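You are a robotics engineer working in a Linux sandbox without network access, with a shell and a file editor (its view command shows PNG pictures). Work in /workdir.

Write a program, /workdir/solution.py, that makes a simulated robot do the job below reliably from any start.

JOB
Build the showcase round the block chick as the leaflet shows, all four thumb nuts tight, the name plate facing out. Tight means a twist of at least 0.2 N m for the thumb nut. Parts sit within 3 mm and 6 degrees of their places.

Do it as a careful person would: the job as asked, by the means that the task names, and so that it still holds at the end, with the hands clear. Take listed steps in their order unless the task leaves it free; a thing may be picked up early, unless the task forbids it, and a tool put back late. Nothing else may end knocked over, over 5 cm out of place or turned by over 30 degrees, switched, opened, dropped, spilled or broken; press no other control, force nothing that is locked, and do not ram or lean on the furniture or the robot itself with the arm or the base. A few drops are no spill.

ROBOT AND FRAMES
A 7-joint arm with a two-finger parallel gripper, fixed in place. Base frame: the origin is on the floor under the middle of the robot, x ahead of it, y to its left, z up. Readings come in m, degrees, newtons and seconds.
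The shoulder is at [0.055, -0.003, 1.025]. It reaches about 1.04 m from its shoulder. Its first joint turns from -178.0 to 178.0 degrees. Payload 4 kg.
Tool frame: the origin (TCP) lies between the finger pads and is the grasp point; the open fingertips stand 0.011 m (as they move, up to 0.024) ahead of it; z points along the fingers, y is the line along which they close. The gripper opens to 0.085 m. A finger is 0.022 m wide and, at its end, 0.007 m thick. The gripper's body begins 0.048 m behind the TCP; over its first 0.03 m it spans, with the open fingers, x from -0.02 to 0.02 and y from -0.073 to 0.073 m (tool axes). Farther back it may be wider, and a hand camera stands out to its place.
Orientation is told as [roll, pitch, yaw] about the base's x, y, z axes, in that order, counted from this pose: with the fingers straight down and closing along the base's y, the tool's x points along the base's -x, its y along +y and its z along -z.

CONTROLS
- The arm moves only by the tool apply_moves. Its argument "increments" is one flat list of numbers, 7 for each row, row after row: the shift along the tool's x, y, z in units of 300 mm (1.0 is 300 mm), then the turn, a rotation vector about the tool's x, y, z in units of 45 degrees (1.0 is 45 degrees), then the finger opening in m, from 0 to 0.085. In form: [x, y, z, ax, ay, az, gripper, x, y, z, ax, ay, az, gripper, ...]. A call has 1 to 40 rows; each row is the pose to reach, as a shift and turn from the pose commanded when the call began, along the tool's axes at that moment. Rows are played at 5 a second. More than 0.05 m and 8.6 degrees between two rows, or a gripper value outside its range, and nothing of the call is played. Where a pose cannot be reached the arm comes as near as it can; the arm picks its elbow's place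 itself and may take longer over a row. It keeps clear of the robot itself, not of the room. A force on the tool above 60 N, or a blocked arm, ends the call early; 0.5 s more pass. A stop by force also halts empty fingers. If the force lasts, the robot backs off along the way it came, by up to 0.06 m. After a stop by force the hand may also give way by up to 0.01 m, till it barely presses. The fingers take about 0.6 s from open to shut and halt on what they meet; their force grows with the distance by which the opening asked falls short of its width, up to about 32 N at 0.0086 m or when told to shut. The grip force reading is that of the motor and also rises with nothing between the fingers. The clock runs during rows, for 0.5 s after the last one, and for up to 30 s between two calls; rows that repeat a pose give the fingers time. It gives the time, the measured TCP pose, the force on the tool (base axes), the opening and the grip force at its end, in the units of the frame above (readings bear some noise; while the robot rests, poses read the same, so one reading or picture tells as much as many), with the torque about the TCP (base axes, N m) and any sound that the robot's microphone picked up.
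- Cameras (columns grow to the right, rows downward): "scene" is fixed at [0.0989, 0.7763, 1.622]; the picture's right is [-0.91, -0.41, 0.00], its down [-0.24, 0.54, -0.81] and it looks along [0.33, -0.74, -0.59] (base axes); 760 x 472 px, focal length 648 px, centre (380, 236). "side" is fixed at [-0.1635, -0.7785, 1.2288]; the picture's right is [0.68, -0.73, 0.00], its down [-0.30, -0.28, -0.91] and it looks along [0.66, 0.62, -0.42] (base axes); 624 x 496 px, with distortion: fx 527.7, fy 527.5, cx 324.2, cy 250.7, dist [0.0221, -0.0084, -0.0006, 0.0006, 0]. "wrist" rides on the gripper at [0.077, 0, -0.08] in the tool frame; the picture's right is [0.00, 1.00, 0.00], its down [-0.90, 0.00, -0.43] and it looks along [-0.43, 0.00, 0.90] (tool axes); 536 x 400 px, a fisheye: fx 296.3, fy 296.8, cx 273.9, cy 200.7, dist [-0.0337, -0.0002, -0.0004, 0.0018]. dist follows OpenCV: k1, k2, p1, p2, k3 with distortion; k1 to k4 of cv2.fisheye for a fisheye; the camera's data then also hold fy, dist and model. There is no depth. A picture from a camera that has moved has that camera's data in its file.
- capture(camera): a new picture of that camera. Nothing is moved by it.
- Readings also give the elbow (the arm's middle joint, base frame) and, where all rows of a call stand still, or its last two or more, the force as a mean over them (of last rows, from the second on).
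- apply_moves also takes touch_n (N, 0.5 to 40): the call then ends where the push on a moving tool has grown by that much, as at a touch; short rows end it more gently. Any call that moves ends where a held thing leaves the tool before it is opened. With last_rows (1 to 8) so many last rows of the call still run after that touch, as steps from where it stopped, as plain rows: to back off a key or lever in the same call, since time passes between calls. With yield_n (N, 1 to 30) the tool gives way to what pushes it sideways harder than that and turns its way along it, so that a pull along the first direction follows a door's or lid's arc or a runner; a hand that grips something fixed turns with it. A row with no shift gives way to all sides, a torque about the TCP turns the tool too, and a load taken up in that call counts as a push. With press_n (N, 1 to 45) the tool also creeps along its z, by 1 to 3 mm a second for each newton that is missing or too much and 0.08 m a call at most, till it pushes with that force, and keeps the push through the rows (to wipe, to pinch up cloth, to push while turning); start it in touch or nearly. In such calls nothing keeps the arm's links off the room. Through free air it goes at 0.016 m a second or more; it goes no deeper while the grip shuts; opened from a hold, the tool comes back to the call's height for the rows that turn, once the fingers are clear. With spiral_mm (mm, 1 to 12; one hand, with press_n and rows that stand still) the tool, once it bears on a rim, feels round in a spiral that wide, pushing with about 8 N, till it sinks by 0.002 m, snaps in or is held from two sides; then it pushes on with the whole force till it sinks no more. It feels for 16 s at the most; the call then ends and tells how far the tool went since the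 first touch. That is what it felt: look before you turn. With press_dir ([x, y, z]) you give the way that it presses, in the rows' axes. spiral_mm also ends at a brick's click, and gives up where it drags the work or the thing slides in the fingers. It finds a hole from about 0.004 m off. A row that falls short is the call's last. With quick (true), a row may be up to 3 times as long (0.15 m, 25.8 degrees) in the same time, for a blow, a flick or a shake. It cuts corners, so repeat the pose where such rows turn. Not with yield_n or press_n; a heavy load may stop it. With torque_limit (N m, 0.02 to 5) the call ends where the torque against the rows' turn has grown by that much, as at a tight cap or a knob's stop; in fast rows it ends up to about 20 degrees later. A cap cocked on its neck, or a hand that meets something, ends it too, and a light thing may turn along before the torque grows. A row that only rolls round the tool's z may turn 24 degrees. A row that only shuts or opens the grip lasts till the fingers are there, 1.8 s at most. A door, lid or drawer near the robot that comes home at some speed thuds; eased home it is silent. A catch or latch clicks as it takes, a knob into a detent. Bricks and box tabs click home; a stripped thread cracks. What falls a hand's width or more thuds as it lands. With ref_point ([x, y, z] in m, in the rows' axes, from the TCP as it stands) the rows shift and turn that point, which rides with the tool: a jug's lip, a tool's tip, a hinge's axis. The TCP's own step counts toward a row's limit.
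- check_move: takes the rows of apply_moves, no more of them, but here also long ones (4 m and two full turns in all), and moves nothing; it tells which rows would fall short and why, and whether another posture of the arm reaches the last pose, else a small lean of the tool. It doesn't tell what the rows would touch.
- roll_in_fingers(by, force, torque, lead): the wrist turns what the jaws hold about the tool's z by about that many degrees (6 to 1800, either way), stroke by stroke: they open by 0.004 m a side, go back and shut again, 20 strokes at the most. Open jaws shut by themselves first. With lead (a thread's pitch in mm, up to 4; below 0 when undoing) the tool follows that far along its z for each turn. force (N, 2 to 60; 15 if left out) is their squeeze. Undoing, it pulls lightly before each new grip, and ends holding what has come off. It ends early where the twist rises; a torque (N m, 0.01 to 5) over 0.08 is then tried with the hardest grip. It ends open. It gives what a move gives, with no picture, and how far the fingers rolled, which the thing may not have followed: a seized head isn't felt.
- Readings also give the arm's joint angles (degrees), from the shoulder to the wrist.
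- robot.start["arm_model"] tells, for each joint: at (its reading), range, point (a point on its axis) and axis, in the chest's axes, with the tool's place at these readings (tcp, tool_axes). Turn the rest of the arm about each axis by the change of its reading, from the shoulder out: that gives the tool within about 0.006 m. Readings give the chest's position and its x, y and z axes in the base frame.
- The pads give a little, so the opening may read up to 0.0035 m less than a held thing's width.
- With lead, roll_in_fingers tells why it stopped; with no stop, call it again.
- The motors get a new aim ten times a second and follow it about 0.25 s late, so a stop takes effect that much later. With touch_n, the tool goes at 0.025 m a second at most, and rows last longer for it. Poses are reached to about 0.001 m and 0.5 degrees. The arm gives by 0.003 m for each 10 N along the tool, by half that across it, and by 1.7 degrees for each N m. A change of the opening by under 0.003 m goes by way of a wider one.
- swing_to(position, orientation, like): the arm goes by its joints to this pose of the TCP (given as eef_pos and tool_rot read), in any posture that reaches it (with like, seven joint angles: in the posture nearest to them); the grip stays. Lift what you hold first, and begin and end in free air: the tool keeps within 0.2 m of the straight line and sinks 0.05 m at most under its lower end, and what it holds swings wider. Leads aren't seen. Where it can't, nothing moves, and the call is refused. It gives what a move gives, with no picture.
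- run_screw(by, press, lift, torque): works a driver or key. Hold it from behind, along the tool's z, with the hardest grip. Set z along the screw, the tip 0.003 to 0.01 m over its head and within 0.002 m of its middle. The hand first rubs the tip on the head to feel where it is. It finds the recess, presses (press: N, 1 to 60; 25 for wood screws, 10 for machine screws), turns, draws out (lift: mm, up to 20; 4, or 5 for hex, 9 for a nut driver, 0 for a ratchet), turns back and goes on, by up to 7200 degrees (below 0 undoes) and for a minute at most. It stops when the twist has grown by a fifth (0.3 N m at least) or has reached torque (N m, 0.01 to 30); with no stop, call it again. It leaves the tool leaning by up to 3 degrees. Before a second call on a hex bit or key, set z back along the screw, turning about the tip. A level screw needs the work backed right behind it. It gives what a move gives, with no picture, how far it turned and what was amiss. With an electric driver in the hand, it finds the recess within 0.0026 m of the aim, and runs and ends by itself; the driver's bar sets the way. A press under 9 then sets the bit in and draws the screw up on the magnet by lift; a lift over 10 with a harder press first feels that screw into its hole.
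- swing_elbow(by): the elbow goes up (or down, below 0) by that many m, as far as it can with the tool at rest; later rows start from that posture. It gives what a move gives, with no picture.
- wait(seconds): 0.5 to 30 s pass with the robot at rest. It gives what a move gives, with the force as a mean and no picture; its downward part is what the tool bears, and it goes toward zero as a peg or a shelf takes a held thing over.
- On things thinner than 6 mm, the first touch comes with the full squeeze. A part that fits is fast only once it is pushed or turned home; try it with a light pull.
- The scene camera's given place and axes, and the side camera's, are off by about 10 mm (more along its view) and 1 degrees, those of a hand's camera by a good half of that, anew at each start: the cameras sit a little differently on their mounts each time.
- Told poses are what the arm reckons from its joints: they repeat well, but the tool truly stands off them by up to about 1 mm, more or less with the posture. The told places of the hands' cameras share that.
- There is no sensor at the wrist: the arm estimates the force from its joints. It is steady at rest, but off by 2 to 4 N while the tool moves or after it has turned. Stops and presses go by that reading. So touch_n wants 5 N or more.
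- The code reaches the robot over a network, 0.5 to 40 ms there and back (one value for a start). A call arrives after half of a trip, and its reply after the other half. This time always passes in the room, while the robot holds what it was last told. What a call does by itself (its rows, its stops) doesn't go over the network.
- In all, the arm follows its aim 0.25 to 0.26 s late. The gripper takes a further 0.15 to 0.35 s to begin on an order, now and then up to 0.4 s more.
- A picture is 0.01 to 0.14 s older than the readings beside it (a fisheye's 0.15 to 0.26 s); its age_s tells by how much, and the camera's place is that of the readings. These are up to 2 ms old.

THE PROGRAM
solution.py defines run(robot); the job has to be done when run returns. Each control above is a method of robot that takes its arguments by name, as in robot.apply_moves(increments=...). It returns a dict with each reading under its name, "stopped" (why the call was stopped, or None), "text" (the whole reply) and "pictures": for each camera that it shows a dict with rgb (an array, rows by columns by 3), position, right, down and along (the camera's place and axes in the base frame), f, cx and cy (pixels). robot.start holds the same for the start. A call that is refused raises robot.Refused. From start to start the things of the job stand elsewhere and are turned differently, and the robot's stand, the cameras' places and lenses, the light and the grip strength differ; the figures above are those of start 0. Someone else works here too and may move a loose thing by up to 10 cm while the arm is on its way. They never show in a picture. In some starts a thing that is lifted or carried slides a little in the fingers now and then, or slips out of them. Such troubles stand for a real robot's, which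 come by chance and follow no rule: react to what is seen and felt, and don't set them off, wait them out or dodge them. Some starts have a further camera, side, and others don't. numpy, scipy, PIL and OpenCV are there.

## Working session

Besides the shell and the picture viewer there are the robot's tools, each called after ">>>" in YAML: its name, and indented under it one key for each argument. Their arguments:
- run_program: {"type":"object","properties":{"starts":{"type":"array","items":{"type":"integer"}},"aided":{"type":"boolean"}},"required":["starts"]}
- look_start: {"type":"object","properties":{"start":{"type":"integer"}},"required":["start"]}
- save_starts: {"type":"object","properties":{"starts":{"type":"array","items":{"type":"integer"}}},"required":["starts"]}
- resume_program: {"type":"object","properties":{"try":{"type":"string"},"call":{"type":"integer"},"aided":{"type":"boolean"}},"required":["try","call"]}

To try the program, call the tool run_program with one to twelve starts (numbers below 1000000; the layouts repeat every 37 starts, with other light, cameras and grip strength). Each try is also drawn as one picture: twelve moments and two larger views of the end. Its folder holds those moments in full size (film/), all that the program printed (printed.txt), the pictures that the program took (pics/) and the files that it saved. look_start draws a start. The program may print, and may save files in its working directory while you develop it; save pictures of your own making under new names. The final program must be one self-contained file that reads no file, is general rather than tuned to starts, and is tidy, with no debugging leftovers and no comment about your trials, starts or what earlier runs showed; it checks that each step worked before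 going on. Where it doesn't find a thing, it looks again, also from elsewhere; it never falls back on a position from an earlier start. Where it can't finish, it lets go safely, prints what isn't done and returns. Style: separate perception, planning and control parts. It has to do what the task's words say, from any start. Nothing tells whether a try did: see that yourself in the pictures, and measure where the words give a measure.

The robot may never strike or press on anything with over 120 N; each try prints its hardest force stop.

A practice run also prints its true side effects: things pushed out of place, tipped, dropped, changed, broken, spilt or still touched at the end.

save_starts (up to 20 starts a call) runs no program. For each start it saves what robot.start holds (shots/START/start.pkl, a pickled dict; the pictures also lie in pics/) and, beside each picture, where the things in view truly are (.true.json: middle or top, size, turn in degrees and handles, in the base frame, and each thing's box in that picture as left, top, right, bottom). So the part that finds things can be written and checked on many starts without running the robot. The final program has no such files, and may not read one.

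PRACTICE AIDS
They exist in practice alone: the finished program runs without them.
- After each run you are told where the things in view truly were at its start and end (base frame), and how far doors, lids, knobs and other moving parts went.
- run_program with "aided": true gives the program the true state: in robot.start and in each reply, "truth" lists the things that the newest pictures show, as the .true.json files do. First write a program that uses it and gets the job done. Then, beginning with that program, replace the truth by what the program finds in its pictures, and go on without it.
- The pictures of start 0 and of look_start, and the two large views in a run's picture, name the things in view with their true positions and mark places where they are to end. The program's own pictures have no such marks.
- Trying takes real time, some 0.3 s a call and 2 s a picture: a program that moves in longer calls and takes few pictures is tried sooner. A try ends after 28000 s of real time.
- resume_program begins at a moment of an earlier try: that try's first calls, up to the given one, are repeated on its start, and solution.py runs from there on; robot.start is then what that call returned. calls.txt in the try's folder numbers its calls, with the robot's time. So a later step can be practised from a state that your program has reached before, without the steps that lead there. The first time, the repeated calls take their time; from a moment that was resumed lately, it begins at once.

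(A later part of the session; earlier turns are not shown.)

```bash
cd /workdir; cat src/50_control.py
```

```text
# ======================================================================== control

class Setback(Exception):
    """A step went wrong in a way that another try may mend."""


class Slip(Setback):
    """The part has left the fingers."""


class Arm:
    """The robot's controls in terms of poses. It knows the part that it holds, and notices when that is gone."""

    def __init__(self, robot):
        self.robot, self.grip = robot, WIDEST
        self.part, self.in_hand, self.held_width = None, np.eye(4), 0
        self.take(robot.start)

    def take(self, reply, aim=None):
        self.reply, self.opening = reply, reply["opening"]
        self.tool = pose(reply["eef_pos"], Rotation.from_euler("xyz", reply["tool_rot"], degrees=True).as_matrix()) @ DOWN
        arrived = aim is not None and not reply["stopped"] and distance(aim, self.tool) < 2.5 * MM
        self.command = blend(aim, self.tool, 0.5) if arrived else self.tool
        if self.part:
            before, self.part.pose = self.part.pose, self.tool @ self.in_hand
            if self.opening < max(self.held_width - 3 * MM, self.held_width / 2):
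                self.part.pose = blend(before, self.part.pose, 0.25)
                self.let_be()
                raise Slip("it slipped out of the fingers")

    @property
    def load(self):
        return load_of(self.part.shape, inverse(self.in_hand)) if self.part else NOTHING

    @property
    def roll(self):
        roll, joint = roll_of(self.tool), self.reply["joint angles"][6]
        return roll - 360 * np.sign(roll) if abs(roll) > 120 and roll * joint < 0 else roll

    def send(self, rows, aim, **options):
        """Plays rows of a shift, a turn and an opening; False if something stopped them."""
        increments = [float(value) for shift, turn, grip in rows for value in (*np.divide(shift, 0.3), *np.divide(turn, 45), grip)]
        self.take(self.robot.apply_moves(increments=increments, **options), aim)
        return not self.reply["stopped"]

    def play(self, poses, **options):
        """Goes through the poses; False if something stopped it."""
        poses = [place for start, goal in zip([self.command, *poses], poses) for place in steps(start, goal, 0.049, 8.5)]
        while poses:
            turns = [turn_between(self.command, place) for place in poses[:40]]
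            count = next((k for k, turn in enumerate(turns) if k and np.linalg.norm(turn) > 170), len(turns))
            rows = [(carry(inverse(self.command), place[:3, 3]), turn, self.grip) for place, turn in zip(poses[:count], turns)]
            if not self.send(rows, poses[count - 1], **options):
                return False
            poses = poses[count:]
        return True

    def line(self, start, goal, length):
        foot = foot_of(self.load)
        return [reaching(place, foot) for place in steps(start, goal, length, 4)]

    def move(self, goal, length=0.02):
        """A short straight move through free air."""
        rows = self.line(self.command, goal, length)
        if not self.play(rows + rows[-1:]):
            raise Setback("the hand was stopped")

    def feel(self, goal, length, force):
        """A straight move that ends at a touch; False if it did."""
        return self.play(self.line(self.command, goal, length), touch_n=force)

    def travel(self, room, goal, grip=None):
        """Goes over everything to the goal, first drawing a held part gently up."""
        self.grip = self.grip if grip is None else grip
        start, rows = self.command, []
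        if self.part and room.over(start, self.load)[2, 3] > start[2, 3] + 0.03:
            rows = self.line(start, raised(start, 0.03), 0.01)
            start = rows[-1]
        if not self.play(rows + room.route(start, self.roll, goal, self.load) + [goal]):
            raise Setback("the hand was stopped on its way")
        if distance(self.tool, goal) > 5 * MM or np.linalg.norm(turn_between(self.tool, goal)) > 3:
            self.swing(room, goal)

    def swing(self, room, goal):
        """Reaches a goal that the arm's present posture fell short of."""
        self.move(room.over(self.tool, self.load))
        over = reaching(raised(room.over(goal, self.load), 0.05), foot_of(self.load))
        angles = Rotation.from_matrix((over @ DOWN)[:3, :3]).as_euler("xyz", degrees=True)
        self.take(self.robot.swing_to(position=over[:3, 3].tolist(), orientation=angles.tolist()))
        self.move(room.over(goal, self.load))
        self.move(goal)

        self.grip = opening
        self.send([((0, 0, 0), (0, 0, 0), opening)], self.command)

    def spin(self, angle, sink=0.0, regrip=None, **options):
        """Rolls about the tool's own axis; with regrip, the fingers open that wide for it, and then shut again."""
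        count = int(np.ceil(abs(angle) / 23))
        rows = [((0, 0, sink), (0, 0, angle * k / count), regrip or self.grip) for k in range(count + 1)]
        if regrip:
            rows = [((0, 0, 0), (0, 0, 0), regrip), *rows, (*rows[-1][:2], self.grip)]
        return self.send(rows if sink or regrip else rows[1:], backed(self.command, -sink) @ about("z", angle), **options)

    def seek(self):
        """Presses the held part down while feeling round for the opening."""
        self.send([((0, 0, 0), (0, 0, 0), self.grip)] * 2, None, press_n=9, spiral_mm=3, press_dir=(-self.command[2, :3]).tolist())

    def hold(self, part, in_hand):
        self.part, self.in_hand, self.held_width = part, in_hand, min(self.opening, GRIPS[part.shape].width)
        part.foot, part.pose, part.held, part.fallen = part.position, self.tool @ in_hand, True, False

    def look_at_load(self, view):
        """Notes how the picture shows the held part to sit; False if it can't be made out."""
        place = see_in_hand(self.part, view, self.tool)
        if place is not None:
            self.part.pose, self.in_hand = place, inverse(self.tool) @ place
        return place is not None

    def load_has_turned(self, view, others):
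        place = see_in_hand(self.part, view, self.tool, others)
        return place is not None and np.linalg.norm(turn_between(self.part.pose, place)[:2]) > 4

    def let_be(self):
        if self.part:
            self.part.held, self.part = False, None

    def release(self, opening):
        """Opens, and draws the fingers back."""
        self.let_be()
        self.set_grip(opening)
        self.move(backed(self.command, STAND_OFF))

    def look(self, camera):
        return View(self.robot.capture(camera="wrist")["pictures"]["wrist"], camera, self.opening)
```

```bash
cd /workdir; cat src/60_job.py
```

```text
# ======================================================================== the job

# Where the camera looks in the tray's frame (m), the hand's heading against the tray, and its lean.
SURVEY = [(-0.24, 0, 0, 15), (0.08, -0.03, 0, -15), (0.3, 0, -10, 10), (0.3, -0.04, -90, 15), (0.1, -0.04, -90, 15),
          (-0.1, -0.04, -90, 10), (-0.3, -0.04, -90, 15), (-0.28, 0, -160, 5), (-0.04, 0, -180, -15), (0.2, 0, -180, 20)]
# Where a part that stands on the rim of its seat is tried next (mm).
PROBES = [(0, 0), (0, 0), (1.1, 0), (0, 1.1), (-1.1, 0), (0, -1.1), (1.3, 1.3), (-1.3, -1.3), (-1.3, 1.3), (1.3, -1.3)]
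RACK_PROBES = [0, 0.8, -0.8, 1.6, -1.6, 2.4, -2.4]
TRIES = 8
THREAD_PITCH = 1.0 * MM
FREE_TURN = 1950  # how far a nut surely runs before it meets the lid
STROKE = 276
JAMMED, TIGHT = 0.9, 0.35  # N m
NUT_TRAVEL = 5.5 * MM


class Unfinished(Exception):
    """The job can't go on."""


class Builder:
    def __init__(self, robot):
        self.robot, self.arm = robot, Arm(robot)
        self.scene = Scene(rough_tray(robot.start["pictures"]["scene"]))
        self.planned, self.done = [], []
        self.lost, self.just_found, self.setbacks = [], None, 0
        self.taken_from = self.taken_as = np.eye(4)

    def room(self, but=None):
        return Room(self.scene, self.scene.without(but))

    def spots(self, part):
        return spot_targets(Room(self.scene, self.scene.without(part) + self.planned), part)

    def look(self):
        return self.arm.look(self.scene.camera)

    # ---------------------------------------------------------------- finding things

    def view_from(self, target, heading, lean, height):
        goal = viewpoint(target, heading, lean, height)
        room = self.room()
        self.arm.travel(room, room.over(goal, self.arm.load), None if self.arm.part else WIDEST)
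        return self.look()

    def views_round(self, target, height):
        heading, turn = yaw_of(self.arm.tool), -np.sign(self.arm.roll + 0.1)
        return (self.view_from(target, heading + turn * angle, lean, height) for angle, lean in ((0, 20), (45, -5), (90, 10)))

    def tour(self, shift=0.0):
        tray = self.scene.tray.pose
        stations = [(carry(tray, (u + shift, v + shift, 0)), yaw_of(tray) + heading, lean, 0.31) for u, v, heading, lean in SURVEY]
        ends = [abs(roll_of(viewpoint(*stations[k])) - self.arm.roll) for k in (0, -1)]
        return [self.view_from(*station) for station in stations[::1 if ends[0] < ends[1] else -1]]

    def survey(self):
        scene = self.scene
        for shift in (0, 0.03, -0.03):
            views = self.tour(shift)
            if not scene.calibrated:
                scene.calibrate(views)
            if scene.calibrated:
                first_sight = not scene.parts
                scene.take_stock(views)
                if first_sight:
                    scene.recalibrate(views)
                if not scene.missing():
                    return scene.add_holders()
        raise Unfinished("not found: " + ", ".join(shape.name for shape in scene.missing()))

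    def search(self, part):
        """Finds a part anew: round the place where it was last seen, then all over the tray."""
        scene = self.scene
        views = list(self.views_round(np.array([*part.position[:2], scene.tray.position[2]]), 0.33 if part.riders else 0.27))
        for shift in (0, 0.03, None):
            if scene.find_again(part, views):
                break
            if shift is None:
                raise Unfinished(f"the {part.shape.name} can't be found")
            views = views[:3] + self.tour(shift)
        if part.fallen:
            scene.find_again(part, views + list(self.views_round(part.middle, 0.22)))
        self.just_found = part

    def seen_in(self, seat, shape):
        """The pose at which pictures show a part in its seat: from where the hand is, else from other sides."""
        scene = self.scene
        for view in chain([self.look()], self.views_round(carry(scene.base.pose, seat.local[:3, 3]), 0.24)):
            scene.confirm(scene.base, view)
            place = scene.sight(shape, seat.local, view)
            if place is not None:
                return place
        raise Setback("it isn't in its place")

    # ---------------------------------------------------------------- taking and leaving a part

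    def grasp(self, part, grasp, opening, settled=None):
        """Brings the fingers round the part, where a last picture shows it, and shuts them on it.

        settled: the grasp once the part has come round to the pads, if they meet it askew.
        """
        arm, scene, width = self.arm, self.scene, GRIPS[part.shape].width
        if grasp is None:
            raise Setback("there is no room to grasp it")
        arm.travel(self.room(), stand_off(footing(scene, part) @ grasp), opening)
        view = self.look()
        if not scene.confirm(part, view) and part is not self.just_found:
            raise Setback("it isn't where it was")
        if part.shape is PLATE and lettering(part, view) < 0.08:
            scene.plate_back = -scene.plate_back
            raise Setback("its lettering isn't on this side")
        self.just_found, goal = None, footing(scene, part) @ grasp
        arm.move(backed(goal, STAND_OFF - 0.015))
        if not any(arm.feel(goal, 0.005, 8) or distance(arm.tool, goal) < 1.5 * MM for _ in range(2)):
            arm.move(backed(arm.command, STAND_OFF))
            raise Setback("something is in the fingers' way")
        arm.set_grip(0.0)
        if not max(width - 4 * MM, width / 2) < arm.opening < (opening if part.fallen else width + 3 * MM):
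            arm.release(opening)
            raise Setback("the fingers didn't shut on it")
        miss = inverse(arm.tool) @ goal
        arm.hold(part, pose(miss[:3, 3] * (1, 0, 1)) @ about("y", turn_between(arm.tool, goal)[1]) @ inverse(grasp if settled is None else settled))
        self.taken_from, self.taken_as = part.pose, arm.in_hand

    def placing(self, part, targets):
        return best_placing(self.room(part), GRIPS[part.shape], inverse(self.arm.in_hand), targets, self.arm.roll)

    def set_down(self):
        """Leaves the held part on a free spot or in a rack; the lid and the name plate where they came from."""
        arm, part, place = self.arm, self.arm.part, self.taken_from
        if part.shape not in (PLATE, LID):
            targets = self.spots(part)
            _, number, turn = self.placing(part, targets)
            place = place if turn is None else targets[number][0] @ turn
        for _ in range(3):
            arm.travel(self.room(part), raised(place, 0.045) @ inverse(arm.in_hand))
            before = part.pose
            if not arm.look_at_load(self.look()) or mismatch(part.shape, before, part.pose) < 6 * MM:
                break
        rack = HOLDERS[part.shape].height if part.shape in (PANE, PLATE) else np.inf
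        for probe in RACK_PROBES:
            if self.sink(place @ pose((0, probe * MM, 0)), -1.5 * MM, 3 * MM, 6, 4 * MM) < 0.6 * rack:
                arm.release(GRIPS[part.shape].released)
                part.pose = place
                return
            arm.move(raised(arm.command, 0.012))
        raise Setback("it doesn't go into the rack")

    def stand_up(self, part):
        """Pinches a fallen post or pane where the fingers can get at it, lifts it gently, and sets it down upright."""
        arm = self.arm
        plan = best_pinch(self.scene, part, self.spots(part))
        if plan is None:
            raise Setback("it lies where the fingers can't get at it")
        part.pose, before, after, opening = plan
        inward = (part.middle - (part.pose @ before)[:3, 3]) * (1, 1, 0)
        self.grasp(part, before, opening, after)
        askew = np.linalg.norm(turn_between(before, after))
        arm.move(shifted(arm.command, 0.07 * UP + inward / np.linalg.norm(inward) * askew * 0.5 * MM), 0.007)
        self.set_down()

    def relocate(self, part):
        self.grasp(part, *best_grasp(self.room(part), part, self.spots(part), self.arm.roll)[1:])
        self.set_down()

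    def fetch(self, part, seat):
        """Takes the part for its seat; a small one that lies awkwardly is first moved to a free spot."""
        scene = self.scene
        if part.fallen:
            self.stand_up(part)
        for _ in range(3):
            target = [(scene.base.pose @ seat.local, seat.depth + 5 * MM)]
            cost, grasp, opening = best_grasp(self.room(part), part, target, self.arm.roll, plain=part.shape is NUT)
            steady = tilt_of(part.pose) < 4 and not scene.on_rim(part)
            if part.shape not in (NUT, BEARING, CHICK) or (steady and cost < 6):
                return self.grasp(part, grasp, opening)
            self.relocate(part)
        raise Setback("there is no room to grasp it")

    # ---------------------------------------------------------------- putting a part in

    def aim(self, part, seat, turn):
        """Looks at the held part and at its seat from close by, and gives the seat's pose."""
        arm, scene, room = self.arm, self.scene, self.room(part)
        tool = raised(scene.base.pose @ seat.local @ turn, seat.depth + 0.04) @ inverse(arm.in_hand)
        if part.shape is not PLATE:
            tool = room.over(shifted(tool, carry(about("z", yaw_of(tool)), (0.03, 0, 0))), arm.load)
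        arm.travel(room, tool)
        view = self.look()
        if not arm.look_at_load(view) and self.setbacks < 2:
            raise Setback("it can't be made out in the fingers")
        slid = distance(arm.in_hand, self.taken_as) > (2.5 if part.shape is NUT else 12) * MM
        if slid or np.linalg.norm(turn_between(arm.in_hand, self.taken_as)) > 8:
            raise Setback("it has slid in the fingers")
        place = scene.locate(seat, view)
        if place is None:
            self.lost.append(scene.base)
            raise Setback("its seat isn't where it was")
        return place @ turn

    def sink(self, place, level, step, force, enough):
        """Lowers the held part along the upright axis of a pose to a level over it; gives the height that it reached.

        After a touch it pushes again, till it is down far enough or that gains nothing.
        """
        arm, part = self.arm, self.arm.part

        def height():
            return carry(inverse(place), part.position)[2]

        for push in range(6):
            before = height()
            levels = np.linspace(before, level, 2 + int(abs(before - level) / step))[1:]
            rows = [reaching(place @ pose(each * UP) @ inverse(arm.in_hand), foot_of(arm.load)) for each in levels]
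            if arm.play(rows, touch_n=force) or height() < enough or (push and before - height() < MM):
                break
        return height()

    def lower(self, part, place, depth):
        """Lowers the held part into its seat; False if it stands on something or is turned in the fingers by that."""
        arm, home = self.arm, 30 * MM if part.shape in (POST, PANE) else min(8 * MM, 0.55 * depth)

        def turned():
            return part.shape in (POST, PANE, LID) and arm.load_has_turned(self.look(), self.scene.without(part))

        if part.shape in (POST, PANE):
            if self.sink(place, depth - 7 * MM, 2 * MM, 6, depth - 5 * MM) > depth - 4 * MM or turned():
                return False
            self.sink(place, -2 * MM, 4 * MM, 10, 3 * MM)
        elif self.sink(place, -2 * MM, 2 * MM, 6 if part.shape in (NUT, LID) else 8, min(2 * MM, home)) > home and part.shape is PLATE:
            arm.seek()
        return part.position[2] - place[2, 3] < home and not turned()

    def insert(self, part, seat):
        """Puts the held part into its seat, trying round about where it doesn't go in at once."""
        arm = self.arm
        turn = self.placing(part, [(self.scene.base.pose @ seat.local, seat.depth + 5 * MM)])[2]
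        if turn is None:
            raise Setback("it can't be put in as it is held")
        for probe in PROBES:
            place = self.aim(part, seat, turn) @ pose((*np.multiply(probe, MM), 0))
            margin = 26 * MM if part.shape is PANE else 8 * MM
            entry = reaching(place @ pose((seat.depth + margin) * UP) @ inverse(arm.in_hand), foot_of(arm.load))
            arm.travel(self.room(part), entry)
            if self.lower(part, place, seat.depth):
                return
            if part.shape is NUT:
                self.turn_nut(part, -20, 0)  # frees a thread that has caught
            arm.move(reaching(raised(arm.command, entry[2, 3] - arm.command[2, 3]), foot_of(arm.load)), 0.01)
        raise Setback("it doesn't go in")

    # ---------------------------------------------------------------- the nuts

    def turn_nut(self, nut, angle, press):
        """Turns the held nut clockwise about its own axis, pressed down a little."""
        start = self.arm.command
        self.arm.play([raised(swung(start, -each, nut.position), -press - THREAD_PITCH * each / 360)
                       for each in np.linspace(0, angle, int(abs(angle) / 8) + 2)], torque_limit=JAMMED)

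    def run_down(self, place, turned):
        """Spins the nut down its rod with a light grip, in long strokes."""
        arm, grip = self.arm, GRIPS[NUT]
        tool = raised(place, -THREAD_PITCH * turned / 360) @ grip.grasp(0, 3.5 * MM, 0, 0)
        tool = swung(tool, STROKE / 2 - roll_of(tool), place[:3, 3])
        arm.travel(self.room(), reaching(raised(tool, 0.015), np.zeros(3)), grip.released)
        if not arm.feel(tool, 0.005, 8) and distance(arm.tool, tool) > 2 * MM:
            raise Setback("something is in the fingers' way")
        arm.set_grip(grip.width - 5 * MM)
        while True:
            if abs(arm.opening - grip.width) > 3 * MM:
                raise Unfinished("a nut isn't on its rod")
            stroke = min(STROKE, FREE_TURN - turned)
            free = arm.spin(stroke, torque_limit=JAMMED)
            turned += stroke
            stroke = min(STROKE, FREE_TURN - turned)
            if not free or stroke < 90:
                return
            arm.spin(-stroke, THREAD_PITCH * stroke / 360, regrip=grip.width + 8 * MM)

    def tighten(self):
        """Turns the nut between the fingers till it has stopped them twice in a row."""
        arm, stops = self.arm, 0
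        for _ in range(8):
            arm.take(self.robot.roll_in_fingers(by=60 if stops else 360, force=15, torque=TIGHT, lead=THREAD_PITCH / MM))
            stops = stops + 1 if "twist" in (arm.reply["stopped"] or "") else 0
            if stops == 2:
                return True
        return False

    def screw(self, seat, place, turned):
        try:
            self.run_down(place, turned)
            if self.tighten():
                self.done.append(seat)
        finally:
            self.arm.release(GRIPS[NUT].released)

    # ---------------------------------------------------------------- the steps

    def persist(self, part, action):
        """Tries an action on a part till it works. After a setback it empties the hand and looks for what is lost."""
        for self.setbacks in range(TRIES):
            try:
                if self.arm.part:
                    self.set_down()
                while self.lost:
                    self.search(self.lost[-1])
                    self.lost.pop()
                return action()
            except (Setback, self.robot.Refused) as setback:
                print(f"{part.shape.name}: {setback}; trying again")
                if part in self.scene.parts and part not in self.lost:
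                    self.lost.insert(0, part)
        raise Unfinished(f"the {part.shape.name} went wrong {TRIES} times")

    def make_room(self):
        """Slides the base to where all of the job is in reach, after moving small parts that would be in the way."""
        scene = self.scene
        place, in_the_way = best_base_place(scene)
        case = finished_case(place)
        for nut in scene.all(NUT):
            room = Room(scene, [scene.tray, *scene.holders, *scene.all(PLATE), *case])
            later = 0 if nut in in_the_way else best_grasp(room, nut, spot_targets(room, nut), 0)[0]
            if later > 5 and best_grasp(self.room(nut), nut, self.spots(nut), 0)[0] < later - 2:
                in_the_way.append(nut)
        self.planned = case[:1]
        for part in in_the_way:
            self.persist(part, lambda: self.relocate(part))
        self.planned, origin = [], scene.base.pose
        if distance(place, origin) > 5 * MM:
            self.persist(scene.base, lambda: self.slide_base(origin, place))

    def slide_base(self, origin, place):
        """Slides the base by its pin, unless it is no longer where the move was planned from."""
        base, arm, grip = self.scene.base, self.arm, GRIPS[BASE]
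        if distance(base.pose, origin) > 5 * MM:
            return
        room, grasps = self.room(base), [grip.grasp(heading, *grip.styles[0][2:]) for heading in grip.headings]
        costs = [room.cost(base.pose @ grasp, 0.03, grip.width, NOTHING) + abs(roll_of(base.pose @ grasp) - arm.roll) / 300
                 for grasp in grasps]
        self.grasp(base, grasps[np.argmin(costs)], 0.03)
        arm.feel(shifted(arm.command, (place[:3, 3] - base.position) * (1, 1, 0)), 0.004, 20)
        arm.release(0.04)
        self.search(base)

    def mount(self, part, seat):
        """Takes a part to its seat, leaves it there, and sees that it is in."""
        arm, scene, turned = self.arm, self.scene, 0
        self.fetch(part, seat)
        try:
            self.insert(part, seat)
            if part.shape is NUT:
                turned = np.clip(arm.roll + STROKE / 2, 120, STROKE)
                self.turn_nut(part, turned, MM)
        except Slip:
            if np.linalg.norm((scene.base.pose @ seat.local)[:2, 3] - part.position[:2]) > 0.04:
                raise
        arm.release(GRIPS[part.shape].released)
        place = self.seen_in(seat, part.shape)
        scene.parts.remove(part)
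        scene.base.riders.append((part.shape, raised(seat.local, -NUT_TRAVEL if part.shape is NUT else 0)))
        return place, turned

    def build(self):
        self.survey()
        self.make_room()
        for shape, seats in LEAFLET:
            for seat in sorted(seats, key=lambda seat: -np.linalg.norm(carry(self.scene.base.pose, seat.local[:3, 3]) - SHOULDER)):
                part = min(self.scene.all(shape), key=lambda part: np.linalg.norm(part.position - SHOULDER))
                place, turned = self.persist(part, lambda: self.mount(part, seat))
                if shape is NUT:
                    self.persist(part, lambda: self.screw(seat, place, turned))
                else:
                    self.done.append(seat)

    def withdraw(self):
        """Sets a part that is still held down, and takes the hand clear of the work."""
        arm = self.arm
        if arm.part:
            self.set_down()
        arm.move(reaching(raised(self.room().over(arm.command), 0.06), np.zeros(3)))


def run(robot):
    builder = Builder(robot)
    try:
        builder.build()
    except (Unfinished, Setback, robot.Refused) as trouble:
        print(f"Stopped: {trouble}.")
    try:
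        builder.withdraw()
    except (Setback, robot.Refused) as trouble:
        print(f"The hand couldn't withdraw: {trouble}.")
    undone = [shape.name for shape, seats in LEAFLET for seat in seats if seat not in builder.done]
    print(f"Not in place or not tight: {', '.join(undone)}." if undone else "The showcase is built.")
```

```bash
cd /workdir; ls runs | tail -8; grep -n -E "SWING|REFUSED|PINCH|PRINT|DROP|swing" runs/017_start37/log.txt | cut -c1-230 | head -70
```

```text
016_start2
016_start3
016_start4
016_start5
016_start7
016_start8
017_start37
017_start7
23:  49.1 c27 DROP post 81.23032986094442
25:  54.1 c30 SWING [ 64.7  59.6 925.3] y-168.7 t160.0 [197.9  17.4 925.4] y-173.2 t176.0
26:  55.0 c32 REFUSED swing_to it found no way there; nothing moved
27:  55.0 c32 PRINT post: it found no way there; nothing moved; trying again
33:  71.8 c45 PRINT post: the fingers didn't shut on it; trying again
37: 118.1 c77 PINCH none
38: 118.1 c77 PRINT post: it lies where the fingers can't get at it; trying again
41: 136.7 c78 SWING [ 44.   62.7 925.3] y-174.5 t160.0 [263.1 -19.1 924.9] y-178.0 t166.8
43: 137.6 c80 REFUSED swing_to it found no way there; nothing moved
44: 137.6 c80 PRINT post: it found no way there; nothing moved; trying again
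47: 138.9 c81 SWING [ 42.   58.6 925.3] y-176.0 t160.0 [260.9 -18.6 925.2] y-178.0 t166.7
49: 139.8 c83 REFUSED swing_to it found no way there; nothing moved
50: 139.8 c83 PRINT post: it found no way there; nothing moved; trying again
53: 140.6 c84 SWING [ 42.   58.6 925.3] y-176.0 t160.0 [260.4 -17.8 925.1] y-178.0 t166.7
55: 141.6 c86 REFUSED swing_to it found no way there; nothing moved
56: 141.6 c86 PRINT post: it found no way there; nothing moved; trying again
59: 142.3 c87 SWING [ 42.   58.6 925.3] y-176.0 t160.0 [260.4 -17.8 925.1] y-178.0 t166.7
61: 143.2 c89 REFUSED swing_to it found no way there; nothing moved
62: 143.2 c89 PRINT post: it found no way there; nothing moved; trying again
65: 144.0 c90 SWING [ 42.   58.6 925.3] y-176.0 t160.0 [260.4 -17.8 925.1] y-178.0 t166.7
67: 144.9 c92 REFUSED swing_to it found no way there; nothing moved
68: 144.9 c92 PRINT post: it found no way there; nothing moved; trying again
69: 144.9 c92 PRINT Stopped: the post went wrong 8 times.
71: 145.7 c93 PRINT Not in place or not tight: bearing, turntable, chick, post, post, post, post, pane, pane, pane, pane, lid, nut, nut, nut, nut, name plate.
```

```bash
cd /workdir; grep -n -E "SWING|REFUSED|PINCH|PRINT|DROP|swing|MOUNT" runs/017_start7/log.txt | cut -c1-200 | head -90
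```

```text
23:  52.0 c27 DROP post 162.93476182516946
26: 101.5 c61 MOUNT post cpu 42 real 168
27: 101.5 c61 PINCH cost 5.4 tip [ 3.8  0.  79.5] lean 60 askew 0 tilt 31 roll -30 open 46
57: 175.0 c89 MOUNT post cpu 50 real 247
70: 199.3 c104 MOUNT post cpu 51 real 284
110: 259.8 c150 DROP post 218.5583033585588
113: 305.0 c184 MOUNT post cpu 70 real 444
114: 305.0 c184 PINCH cost 3.1 tip [-9.5  0.  38.4] lean 60 askew 0 tilt 20 roll 8 open 51
144: 374.5 c212 SWING [207.8 476.8 902.2] y-45.2 t180.0 [247.9 445.  922.5] y-57.9 t179.6
145: 375.4 c214    > swing 0 {} [208.  477.1 973.6] [ -0.2  -0.1 -44.9] F [-5.4 -1.3 -0.6] Tz 0.14 o22.3 g0.1 J [ -54   80 -148  -77 -143]   
148: 401.8 c222 DROP pane 180
150: 409.1 c229 SWING [220.  489.2 929.2] y-135.1 t170.0 [214.7 542.7 945. ] y-98.1 t177.9
151: 410.0 c231    > swing 0 {} [219.9 489.5 978.5] [   0.     9.9 -135.3] F [5.2 2.4 1.4] Tz -0.13 o85.1 g0.1 J [ -72   86 -129  -76  112]   
153: 427.4 c234 MOUNT pane cpu 78 real 637
155: 432.4 c235 SWING [209.3 476.3 902.2] y-45.2 t180.0 [208.9 476.4 924.3] y-55.3 t178.8
156: 433.3 c237    > swing 0 {} [209.6 476.4 973.8] [ -0.3  -0.1 -45.1] F [-0.4  0.5 -1.5] Tz -0.01 o22.0 g0.0 J [ -58   80 -146  -78 -145]   
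172: 486.8 c260 DROP pane 180
174: 494.9 c267 SWING [264.1 533.2 929.2] y-135.4 t170.0 [258.  582.3 943.3] y-101.9 t179.0
175: 495.8 c269    > swing 0 {} [264.  533.  979.4] [  -0.3    9.8 -135.6] F [ 7.6 -1.3  2.1] Tz -0.09 o85.1 g0.0 J [ -68   74 -127  -80  120]   
176: 531.6 c285 SWING [673.7  86.3 964.1] y-135.0 t165.0 [667.3  91.7 964.9] y-135.1 t165.1
177: 533.3 c287    > swing 0 {} [ 673.9   86.4 1014.1] [   0.2   14.9 -134.7] F [-2.8  0.1 -1.8] Tz -0.1 o85.1 g0.0 J [ -51   62 -152  -73 -158]   
178: 576.2 c301 SWING [235.1 503.4 925.9] y-134.8 t170.0 [237.5 537.7 924.8] y-100.5 t178.7
179: 577.1 c303    > swing 0 {} [235.1 503.4 975.7] [  -0.2    9.9 -134.9] F [7.2 1.2 0.5] Tz -0.16 o85.1 g0.0 J [ -71   83 -128  -77  115]   
181: 594.6 c306 MOUNT pane cpu 107 real 849
182: 594.6 c306 PINCH cost 9.2 tip [-61.4   0.   74.3] lean 0 askew 60 tilt 30 roll 42 open 40
193: 627.4 c313 SWING [164.  520.8 897.2] y-45.2 t179.4 [184.7 512.7 995.8] y-46.5 t157.1
195: 628.3 c315    > swing 0 {} [ 164.3  520.8 1051.2] [  0.1  -0.6 -45. ] F [-2.9 -2.2 -2.2] Tz 0.1 o4.0 g39.2 J [ -59   62 -145  -93 -147]   
230: 680.2 c342 PRINT pane: it doesn't go into the rack; trying again
264: 715.0 c367 PRINT pane: it doesn't go into the rack; trying again
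296: 746.2 c390 PRINT pane: it doesn't go into the rack; trying again
329: 778.9 c414 PRINT pane: it doesn't go into the rack; trying again
362: 811.4 c438 PRINT pane: it doesn't go into the rack; trying again
394: 842.4 c461 PRINT pane: it doesn't go into the rack; trying again
407: 857.0 c472 SWING [216.5 486.  929.2] y-133.4 t170.0 [208.5 537.3 943.8] y-97.6 t178.2
409: 858.0 c474    > swing 0 {} [216.4 485.6 979.4] [   0.1    9.9 -133.5] F [ 5.9  0.3 -0.4] Tz -0.07 o85.1 g0.1 J [ -72   87 -129  -76  113]   
413: 875.4 c477 MOUNT pane cpu 115 real 1699
440: 905.3 c494 PRINT pane: it isn't where it was; trying again
445: 914.6 c498 SWING [368.6 562.1 948.3] y179.9 t175.0 [349.9 564.7 943.3] y-110.2 t179.6
447: 915.5 c500    > swing 0 {} [368.9 562.1 998.5] [  0.   -5.2 179.7] F [ 0.7 -1.1 -0.4] Tz -0.09 o85.1 g0.0 J [ -52   27 -141 -103  108]   
454: 938.7 c506 SWING [292.5 562.6 902.2] y-45.0 t180.0 [297.3 565.7 926.1] y-80.6 t176.3
456: 939.6 c508    > swing 0 {} [292.4 562.8 974.3] [  0.   -0.1 -45. ] F [-6.  -2.1 -3.5] Tz 0.14 o22.0 g0.0 J [ -48   51 -144  -89 -131]   
466: 965.7 c516 DROP pane 0
473: 974.1 c523 SWING [297.5 567.2 929.2] y-135.3 t170.0 [292.2 604.4 942.7] y-104.3 t179.9
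475: 975.0 c525    > swing 0 {} [297.4 567.3 979.1] [  -0.1    9.9 -135.4] F [ 5.5 -0.1  1. ] Tz 0.04 o85.1 g0.2 J [ -67   64 -125  -83  126]   
485:1010.8 c541 SWING [673.7  86.3 964.1] y-135.0 t165.0 [667.5  92.1 964. ] y-135.1 t164.9
487:1011.7 c543    > swing 0 {} [ 673.9   85.8 1014.4] [   0.3   14.7 -134.7] F [-3.1 -3.4 -2. ] Tz 0.12 o85.1 g0.0 J [ -50   62 -153  -73 -158]   
496:1055.8 c557 SWING [296.8 565.8 925.9] y-135.0 t170.0 [298.4 595.9 925.8] y-104.7 t179.7
498:1056.7 c559    > swing 0 {} [297.1 566.  975.9] [   0.     9.8 -135. ] F [5.2 1.2 0.7] Tz -0.05 o85.1 g0.1 J [ -67   64 -125  -83  126]   
502:1074.8 c562 MOUNT pane cpu 146 real 2082
503:1074.8 c562 PINCH cost 11.3 tip [47.8  0.  81. ] lean 26 askew 60 tilt 30 roll 101 open 35
506:1098.1 c563 SWING [294.4 466.7 837.7] y-18.5 t149.8 [296.7 499.8 924.9] y-59.7 t159.8
508:1099.0 c565    > swing 0 {} [294.5 466.7 975. ] [ 30.4  -0.1 -18.4] F [-0.5 -1.5 -0.4] Tz 0.09 o35.3 g0.1 J [ -56  109 -140  -29 -116]   
529:1151.4 c585 SWING [448.4 379.4 999.9] y-134.8 t179.8 [436.4 394.5 998.4] y-125.9 t179.6
530:1152.3 c587    > swing 0 {} [ 448.   379.7 1049.6] [   0.    -0.3 -134.9] F [6.2 1.6 0.2] Tz -0.25 o4.0 g39.1 J [ -70   59 -135  -98  153]   
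542:1188.0 c599 SWING [337.4 604.8 902.4] y-44.8 t178.9 [409.3 497.2 922.4] y-93.9 t179.1
543:1188.9 c601    > swing 0 {} [337.4 605.2 974.6] [ -1.2   0.2 -44.7] F [-3.2  1.2 -2.2] Tz 0.1 o22.0 g0.2 J [ -54   23 -133 -103 -120]   
545:1206.9 c604 PRINT pane: it isn't where it was; trying again
547:1212.4 c609 SWING [344.  612.3 929.2] y-135.0 t170.0 [323.7 612.9 940.7] y-107.0 t179.2
548:1213.3 c611    > swing 0 {} [344.6 612.1 978.8] [  -0.2   10.  -135. ] F [ 0.6  2.6 -0.2] Tz -0.29 o85.1 g0.1 J [ -63   46 -124  -88  137]   
553:1244.0 c621 DROP pane 0
556:1252.1 c629 MOUNT pane cpu 156 real 2475
561:1265.8 c636 PRINT pane: it has slid in the fingers; trying again
568:1283.4 c649 MOUNT pane cpu 158 real 2552
582:1312.8 c665 PRINT Not in place or not tight: bearing, turntable, chick, post, post, post, post, pane, pane, pane, pane, lid, nut, nut, nut, nut, name plate.
```

```bash
cd /workdir; for d in runs/01[1-7]_*; do echo $d $(stat -c '%y' $d/log.txt 2>/dev/null| cut -c12-19) $(tail -1 $d/log.txt | cut -c1-60) grasps $(grep -c GRASP $d/log.txt) slips $(grep -c "slipped out" $d/log.txt) slid $(grep -c "has slid" $d/log.txt); done; nproc; free -g | head -2
```

```text
runs/011_start20 01:39:24 418.6 c248 END real 925 grasps 14 slips 1 slid 0
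runs/011_start33 01:46:45 562.9 c239 END real 1367 grasps 15 slips 0 slid 0
runs/011_start5 02:21:16 1277.2 c772 END real 3440 grasps 8 slips 0 slid 0
runs/011_start8 02:56:06 2217.8 c1097 END real 5527 grasps 13 slips 2 slid 0
runs/012_start20 grasps slips slid
runs/012_start5 grasps slips slid
runs/013_start13 03:45:26 219.9 c125 END real 388 grasps 3 slips 0 slid 0
runs/013_start2 03:45:22 218.9 c128 END real 382 grasps 2 slips 0 slid 0
runs/013_start36 03:45:11 218.7 c121 END real 372 grasps 4 slips 0 slid 0
runs/013_start8 03:45:21 219.7 c131 END real 380 grasps 4 slips 1 slid 0
runs/014_start0 03:59:36 349.1 c172 END real 677 grasps 5 slips 0 slid 3
runs/014_start13 03:58:00 315.2 c178 END real 582 grasps 6 slips 0 slid 0
runs/014_start2 03:57:07 271.0 c136 END real 529 grasps 4 slips 0 slid 1
runs/014_start36 03:59:13 368.1 c192 END real 654 grasps 8 slips 0 slid 2
runs/015_start0 04:17:54 427.5 c279 END real 886 grasps 10 slips 1 slid 1
runs/015_start13 04:42:36 1073.8 c425 END real 2368 grasps 20 slips 0 slid 0
runs/015_start20 04:09:58 278.5 c185 END real 410 grasps 9 slips 3 slid 1
runs/015_start8 04:42:26 1073.4 c390 END real 2359 grasps 20 slips 0 slid 0
runs/016_start0 05:01:43 234.0 c153 END real 439 grasps 8 slips 4 slid 0
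runs/016_start1 05:00:13 233.6 c164 END real 350 grasps 8 slips 6 slid 0
runs/016_start2 05:01:49 239.1 c159 END real 473 grasps 8 slips 4 slid 0
runs/016_start3 04:59:42 228.6 c164 END real 344 grasps 8 slips 6 slid 0
runs/016_start4 04:59:54 227.8 c156 END real 356 grasps 8 slips 7 slid 0
runs/016_start5 05:03:34 278.8 c195 END real 552 grasps 8 slips 4 slid 0
runs/016_start7 05:00:14 247.2 c172 END real 376 grasps 8 slips 4 slid 0
runs/016_start8 05:00:15 181.6 c130 END real 349 grasps 3 slips 0 slid 0
runs/017_start37 05:36:51 145.7 c93 END real 208 grasps 2 slips 0 slid 0
runs/017_start7 06:17:02 1312.8 c665 END real 2620 grasps 21 slips 0 slid 1
2
               total        used        free      shared  buff/cache   available
Mem:               3           0           3           0           0           3tail: cannot open 'runs/012_start20/log.txt' for reading: No such file or directory
grep: runs/012_start20/log.txt: No such file or directory
grep: runs/012_start20/log.txt: No such file or directory
grep: runs/012_start20/log.txt: No such file or directory
tail: cannot open 'runs/012_start5/log.txt' for reading: No such file or directory
grep: runs/012_start5/log.txt: No such file or directory
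grep: runs/012_start5/log.txt: No such file or directory
grep: runs/012_start5/log.txt: No such file or directory
```

```bash
cd /workdir; for d in runs/01[1-7]_*; do grep -H -B4 "slipped out" $d/log.txt | cut -c1-220; done | head -80
```

```text
runs/011_start20/log.txt- 319.3 c180 v049 grasp J [  2  60 -27  50  24  75 112]
runs/011_start20/log.txt- 319.3 c180    sight lid -> True lid q0.93/128 d[-0.7  0.  -0. ] r[ 0.  0. -0.] ERR[-0.9 -0.4  0.8] dy0.0
runs/011_start20/log.txt- 323.6 c183    held 33.6 g29.5
runs/011_start20/log.txt- 323.6 c184     apply 16 {} [699.9 127.9 930.2] [  0.5   0.  -44.7] F [ 0.9 -1.4  1.1] Tz 0.08 o0.0 g22.4 J [  2  56 -28  42  23  85 114] stopped in row 9: the held thing left the tool; the comma
runs/011_start20/log.txt: 325.8 c184 PRINT lid: it slipped out of the fingers; trying again
runs/011_start8/log.txt-  93.6 c45 v016 grasp J [  22   42    5   87   -4   52 -120]
runs/011_start8/log.txt-  93.6 c45    sight bearing -> True bear q0.86/64 d[-0.1  0.5  0. ] r[0. 0. 0.] ERR[0.3 0.2 0.3]
runs/011_start8/log.txt-  98.7 c48    held 40.9 g40.4
runs/011_start8/log.txt-  98.7 c49     apply 16 {} [523.4 251.3 923.5] [-0.1 -0.4 89.2] F [-4.3  5.   1.4] Tz -0.25 o0.0 g30.5 J [  29   35    2   80   -2   64 -118] stopped in row 12: the held thing left the tool; the c
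runs/011_start8/log.txt: 101.5 c49 PRINT bearing: it slipped out of the fingers; trying again
--
runs/011_start8/log.txt- 925.0 c506 v042 grasp J [ 57  36  -7  84   5  60 -20]
runs/011_start8/log.txt- 925.0 c506    sight post -> True post q1.00/60 d[ 1.4  0.4 -0. ] r[ 0.  -0.   0.4] ERR[ 0.5 -0.   0.3] dy0.3
runs/011_start8/log.txt- 929.6 c509    held 22.0 g40.8
runs/011_start8/log.txt- 929.6 c510     apply 13 {} [ 451.1  476.8 1013.1] [  -0.1   -0.3 -131.2] F [-0.8  0.2 -1.9] Tz 0.11 o0.0 g31.6 J [48 47 -7 42  5 92 -4]  ['heard: thud'] 
runs/011_start8/log.txt: 932.8 c510 PRINT post: it slipped out of the fingers; trying again
runs/013_start8/log.txt- 205.0 c122 GRASP name plate lean 20 at [-0.  -9.2 28.8] open 85
runs/013_start8/log.txt- 210.0 c124   v35 confirm name plate True q1.00/46 d [-0.2  0.3  0. ] ERR[-0.2  0.5  0.4] dy0.2
runs/013_start8/log.txt- 215.1 c127    held 71.9 g41.1
runs/013_start8/log.txt- 215.1 c128    > apply 20 {} [632.9 325.7 909. ] [ -0.2 -20.7  43.9] F [-0.8 -3.5  4.5] Tz -0.07 o0.0 g32.9 J7 -138 row 9: the held thing left the tool; the commanded pose is n  
runs/013_start8/log.txt: 217.3 c128 PRINT name plate: it slipped out of the fingers; trying again
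runs/015_start0/log.txt- 359.5 c226 GRASP pane lean 0 at [-0.   0.  90.9] open 22
runs/015_start0/log.txt- 362.3 c228   v65 confirm pane True q0.83/60 d [-0.4 -1.5  0. ] ERR[ 0.2  0.2 -0.2] dy-0.1
runs/015_start0/log.txt- 367.1 c231    held 4.0 g28.1
runs/015_start0/log.txt- 367.1 c232    > apply 20 {} [480.5 -73.6 993.8] [-0.2  0.  49.2] F [-1.3 -0.8 -1.4] Tz -0.06 o0.0 g25.5 J7 -108 row 15: the held thing left the tool; the commanded pose is  ['heard: thud'] 
runs/015_start0/log.txt: 370.5 c232 PRINT pane: it slipped out of the fingers; trying again
runs/015_start20/log.txt-  61.8 c34 GRASP bearing lean 0 at [ 0.   0.  24.4] open 59
runs/015_start20/log.txt-  68.0 c36   v15 confirm bearing True q1.00/64 d [-0.4  0.9  0. ] ERR[-0.8  0.1  0.1]
runs/015_start20/log.txt-  72.9 c39    held 40.9 g30.0
runs/015_start20/log.txt-  72.9 c40    > apply 15 {} [495.9 124.9 923.9] [   0.    -0.1 -141.7] F [-0.5  1.9 -0.7] Tz -0.19 o0.0 g22.3 J7 14 row 11: the held thing left the tool; the commanded pose is   
runs/015_start20/log.txt:  75.6 c40 PRINT bearing: it slipped out of the fingers; trying again
--
runs/015_start20/log.txt- 120.5 c70 GRASP chick lean 0 at [ 0.  0. 59.] open 42
runs/015_start20/log.txt- 125.1 c72   v25 confirm chick True q0.72/81 d [-0.1  0.4  0. ] ERR[-0.4 -0.6  0.1] dy-0.3
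runs/015_start20/log.txt- 129.5 c75    held 24.1 g29.7
runs/015_start20/log.txt- 129.5 c76    > apply 13 {} [560.4 188.5 959.6] [   0.     0.5 -135.3] F [-1.   1.7 -2. ] Tz -0.08 o0.0 g24.8 J7 18 row 9: the held thing left the tool; the commanded pose is n  
runs/015_start20/log.txt: 131.8 c76 PRINT chick: it slipped out of the fingers; trying again
--
runs/015_start20/log.txt- 208.8 c128 GRASP post lean 0 at [ 0.   0.  89.5] open 40
runs/015_start20/log.txt- 210.8 c130   v43 confirm post True q1.00/60 d [ 0.2 -0.4 -0. ] ERR[-0.7 -1.4  0.1] dy-0.4
runs/015_start20/log.txt- 215.2 c133    held 22.0 g29.8
runs/015_start20/log.txt- 215.2 c134    > apply 16 {} [ 489.6  339.6 1005.3] [ -0.5   0.6 -55. ] F [-4.   5.1 -0.8] Tz -0.19 o0.0 g20.5 J7 73 row 15: the held thing left the tool; the commanded pose is  ['heard: thud'] 
runs/015_start20/log.txt: 218.6 c134 PRINT post: it slipped out of the fingers; trying again
runs/016_start0/log.txt- 137.2 c80 GRASP pane lean 0 at [ 0.  -0.  90.9] open 22
runs/016_start0/log.txt- 140.7 c82   v31 confirm pane True q0.90/52 d [ 0.3 -0.4  0. ] ERR[ 0.4  1.1 -0.2] dy-0.1
runs/016_start0/log.txt- 145.4 c85    held 4.0 g28.2
runs/016_start0/log.txt- 145.4 c85 DROP pane row 2
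runs/016_start0/log.txt: 148.9 c87 setback it slipped out of the fingers
--
runs/016_start0/log.txt- 155.0 c93 GRASP pane lean 0 at [ 0.  -0.  90.9] open 22
runs/016_start0/log.txt- 158.7 c95   v35 confirm pane True q0.98/52 d [0. 0. 0.] ERR[ 0.4  1.5 -0.2] dy-0.0
runs/016_start0/log.txt- 163.6 c98    held 4.0 g28.1
runs/016_start0/log.txt- 163.6 c98 DROP pane row 3
runs/016_start0/log.txt: 167.1 c100 setback it slipped out of the fingers
--
runs/016_start0/log.txt- 173.1 c106 GRASP pane lean 0 at [-0.   0.  90.9] open 22
runs/016_start0/log.txt- 176.3 c108   v39 confirm pane True q0.88/52 d [-0.2 -0.8  0. ] ERR[ 0.3  1.1 -0.2] dy-0.1
runs/016_start0/log.txt- 180.8 c111    held 4.0 g27.7
runs/016_start0/log.txt- 180.8 c111 DROP pane row 3
runs/016_start0/log.txt: 184.6 c113 setback it slipped out of the fingers
--
runs/016_start0/log.txt- 190.5 c119 GRASP pane lean 0 at [ 0.  -0.  90.9] open 22
runs/016_start0/log.txt- 194.6 c121   v43 confirm pane True q1.00/52 d [-0.3 -0.8  0. ] ERR[ 0.6  1.2 -0.2] dy0.0
runs/016_start0/log.txt- 199.3 c124    held 4.0 g28.3
runs/016_start0/log.txt- 199.3 c124 DROP pane row 2
runs/016_start0/log.txt: 202.6 c126 setback it slipped out of the fingers
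runs/016_start1/log.txt-  41.7 c22   v11 confirm chick True q0.75/91 d [0.4 1.  0. ] ERR[-0.3 -0.9  0.5] dy-0.2
runs/016_start1/log.txt-  47.1 c25    held 24.1 g28.3
runs/016_start1/log.txt-  47.1 c25 DROP chick row 8
runs/016_start1/log.txt-  47.1 c26    > apply 15 {} [621.7 164.8 957.6] [ 0.3 -0.2 81.7] F [-0.3 -2.   1.7] Tz 0.21 o30.4 g0.1 J7 -90  ['heard: thud'] 
runs/016_start1/log.txt:  51.9 c27 setback it slipped out of the fingers
--
runs/016_start1/log.txt-  58.1 c33 GRASP post lean 0 at [ 0.   0.  89.5] open 40
runs/016_start1/log.txt-  61.1 c35   v15 confirm post True q0.98/60 d [ 0.4 -0.3  0. ] ERR[-0.2 -0.4  0.5] dy-0.3
runs/016_start1/log.txt-  65.7 c38    held 22.0 g27.7
runs/016_start1/log.txt-  65.7 c38 DROP post row 3
runs/016_start1/log.txt:  69.4 c40 setback it slipped out of the fingers
--
runs/016_start1/log.txt- 128.8 c90 GRASP name plate lean 10 at [-0.  -1.1 27.6] open 85
runs/016_start1/log.txt- 136.3 c93   v35 confirm name plate True q0.98/46 d [-0.7 -0.2  0. ] ERR[ 0.3 -1.1  0.5] dy0.1grep: runs/012_start20/log.txt: No such file or directory
grep: runs/012_start5/log.txt: No such file or directory
```

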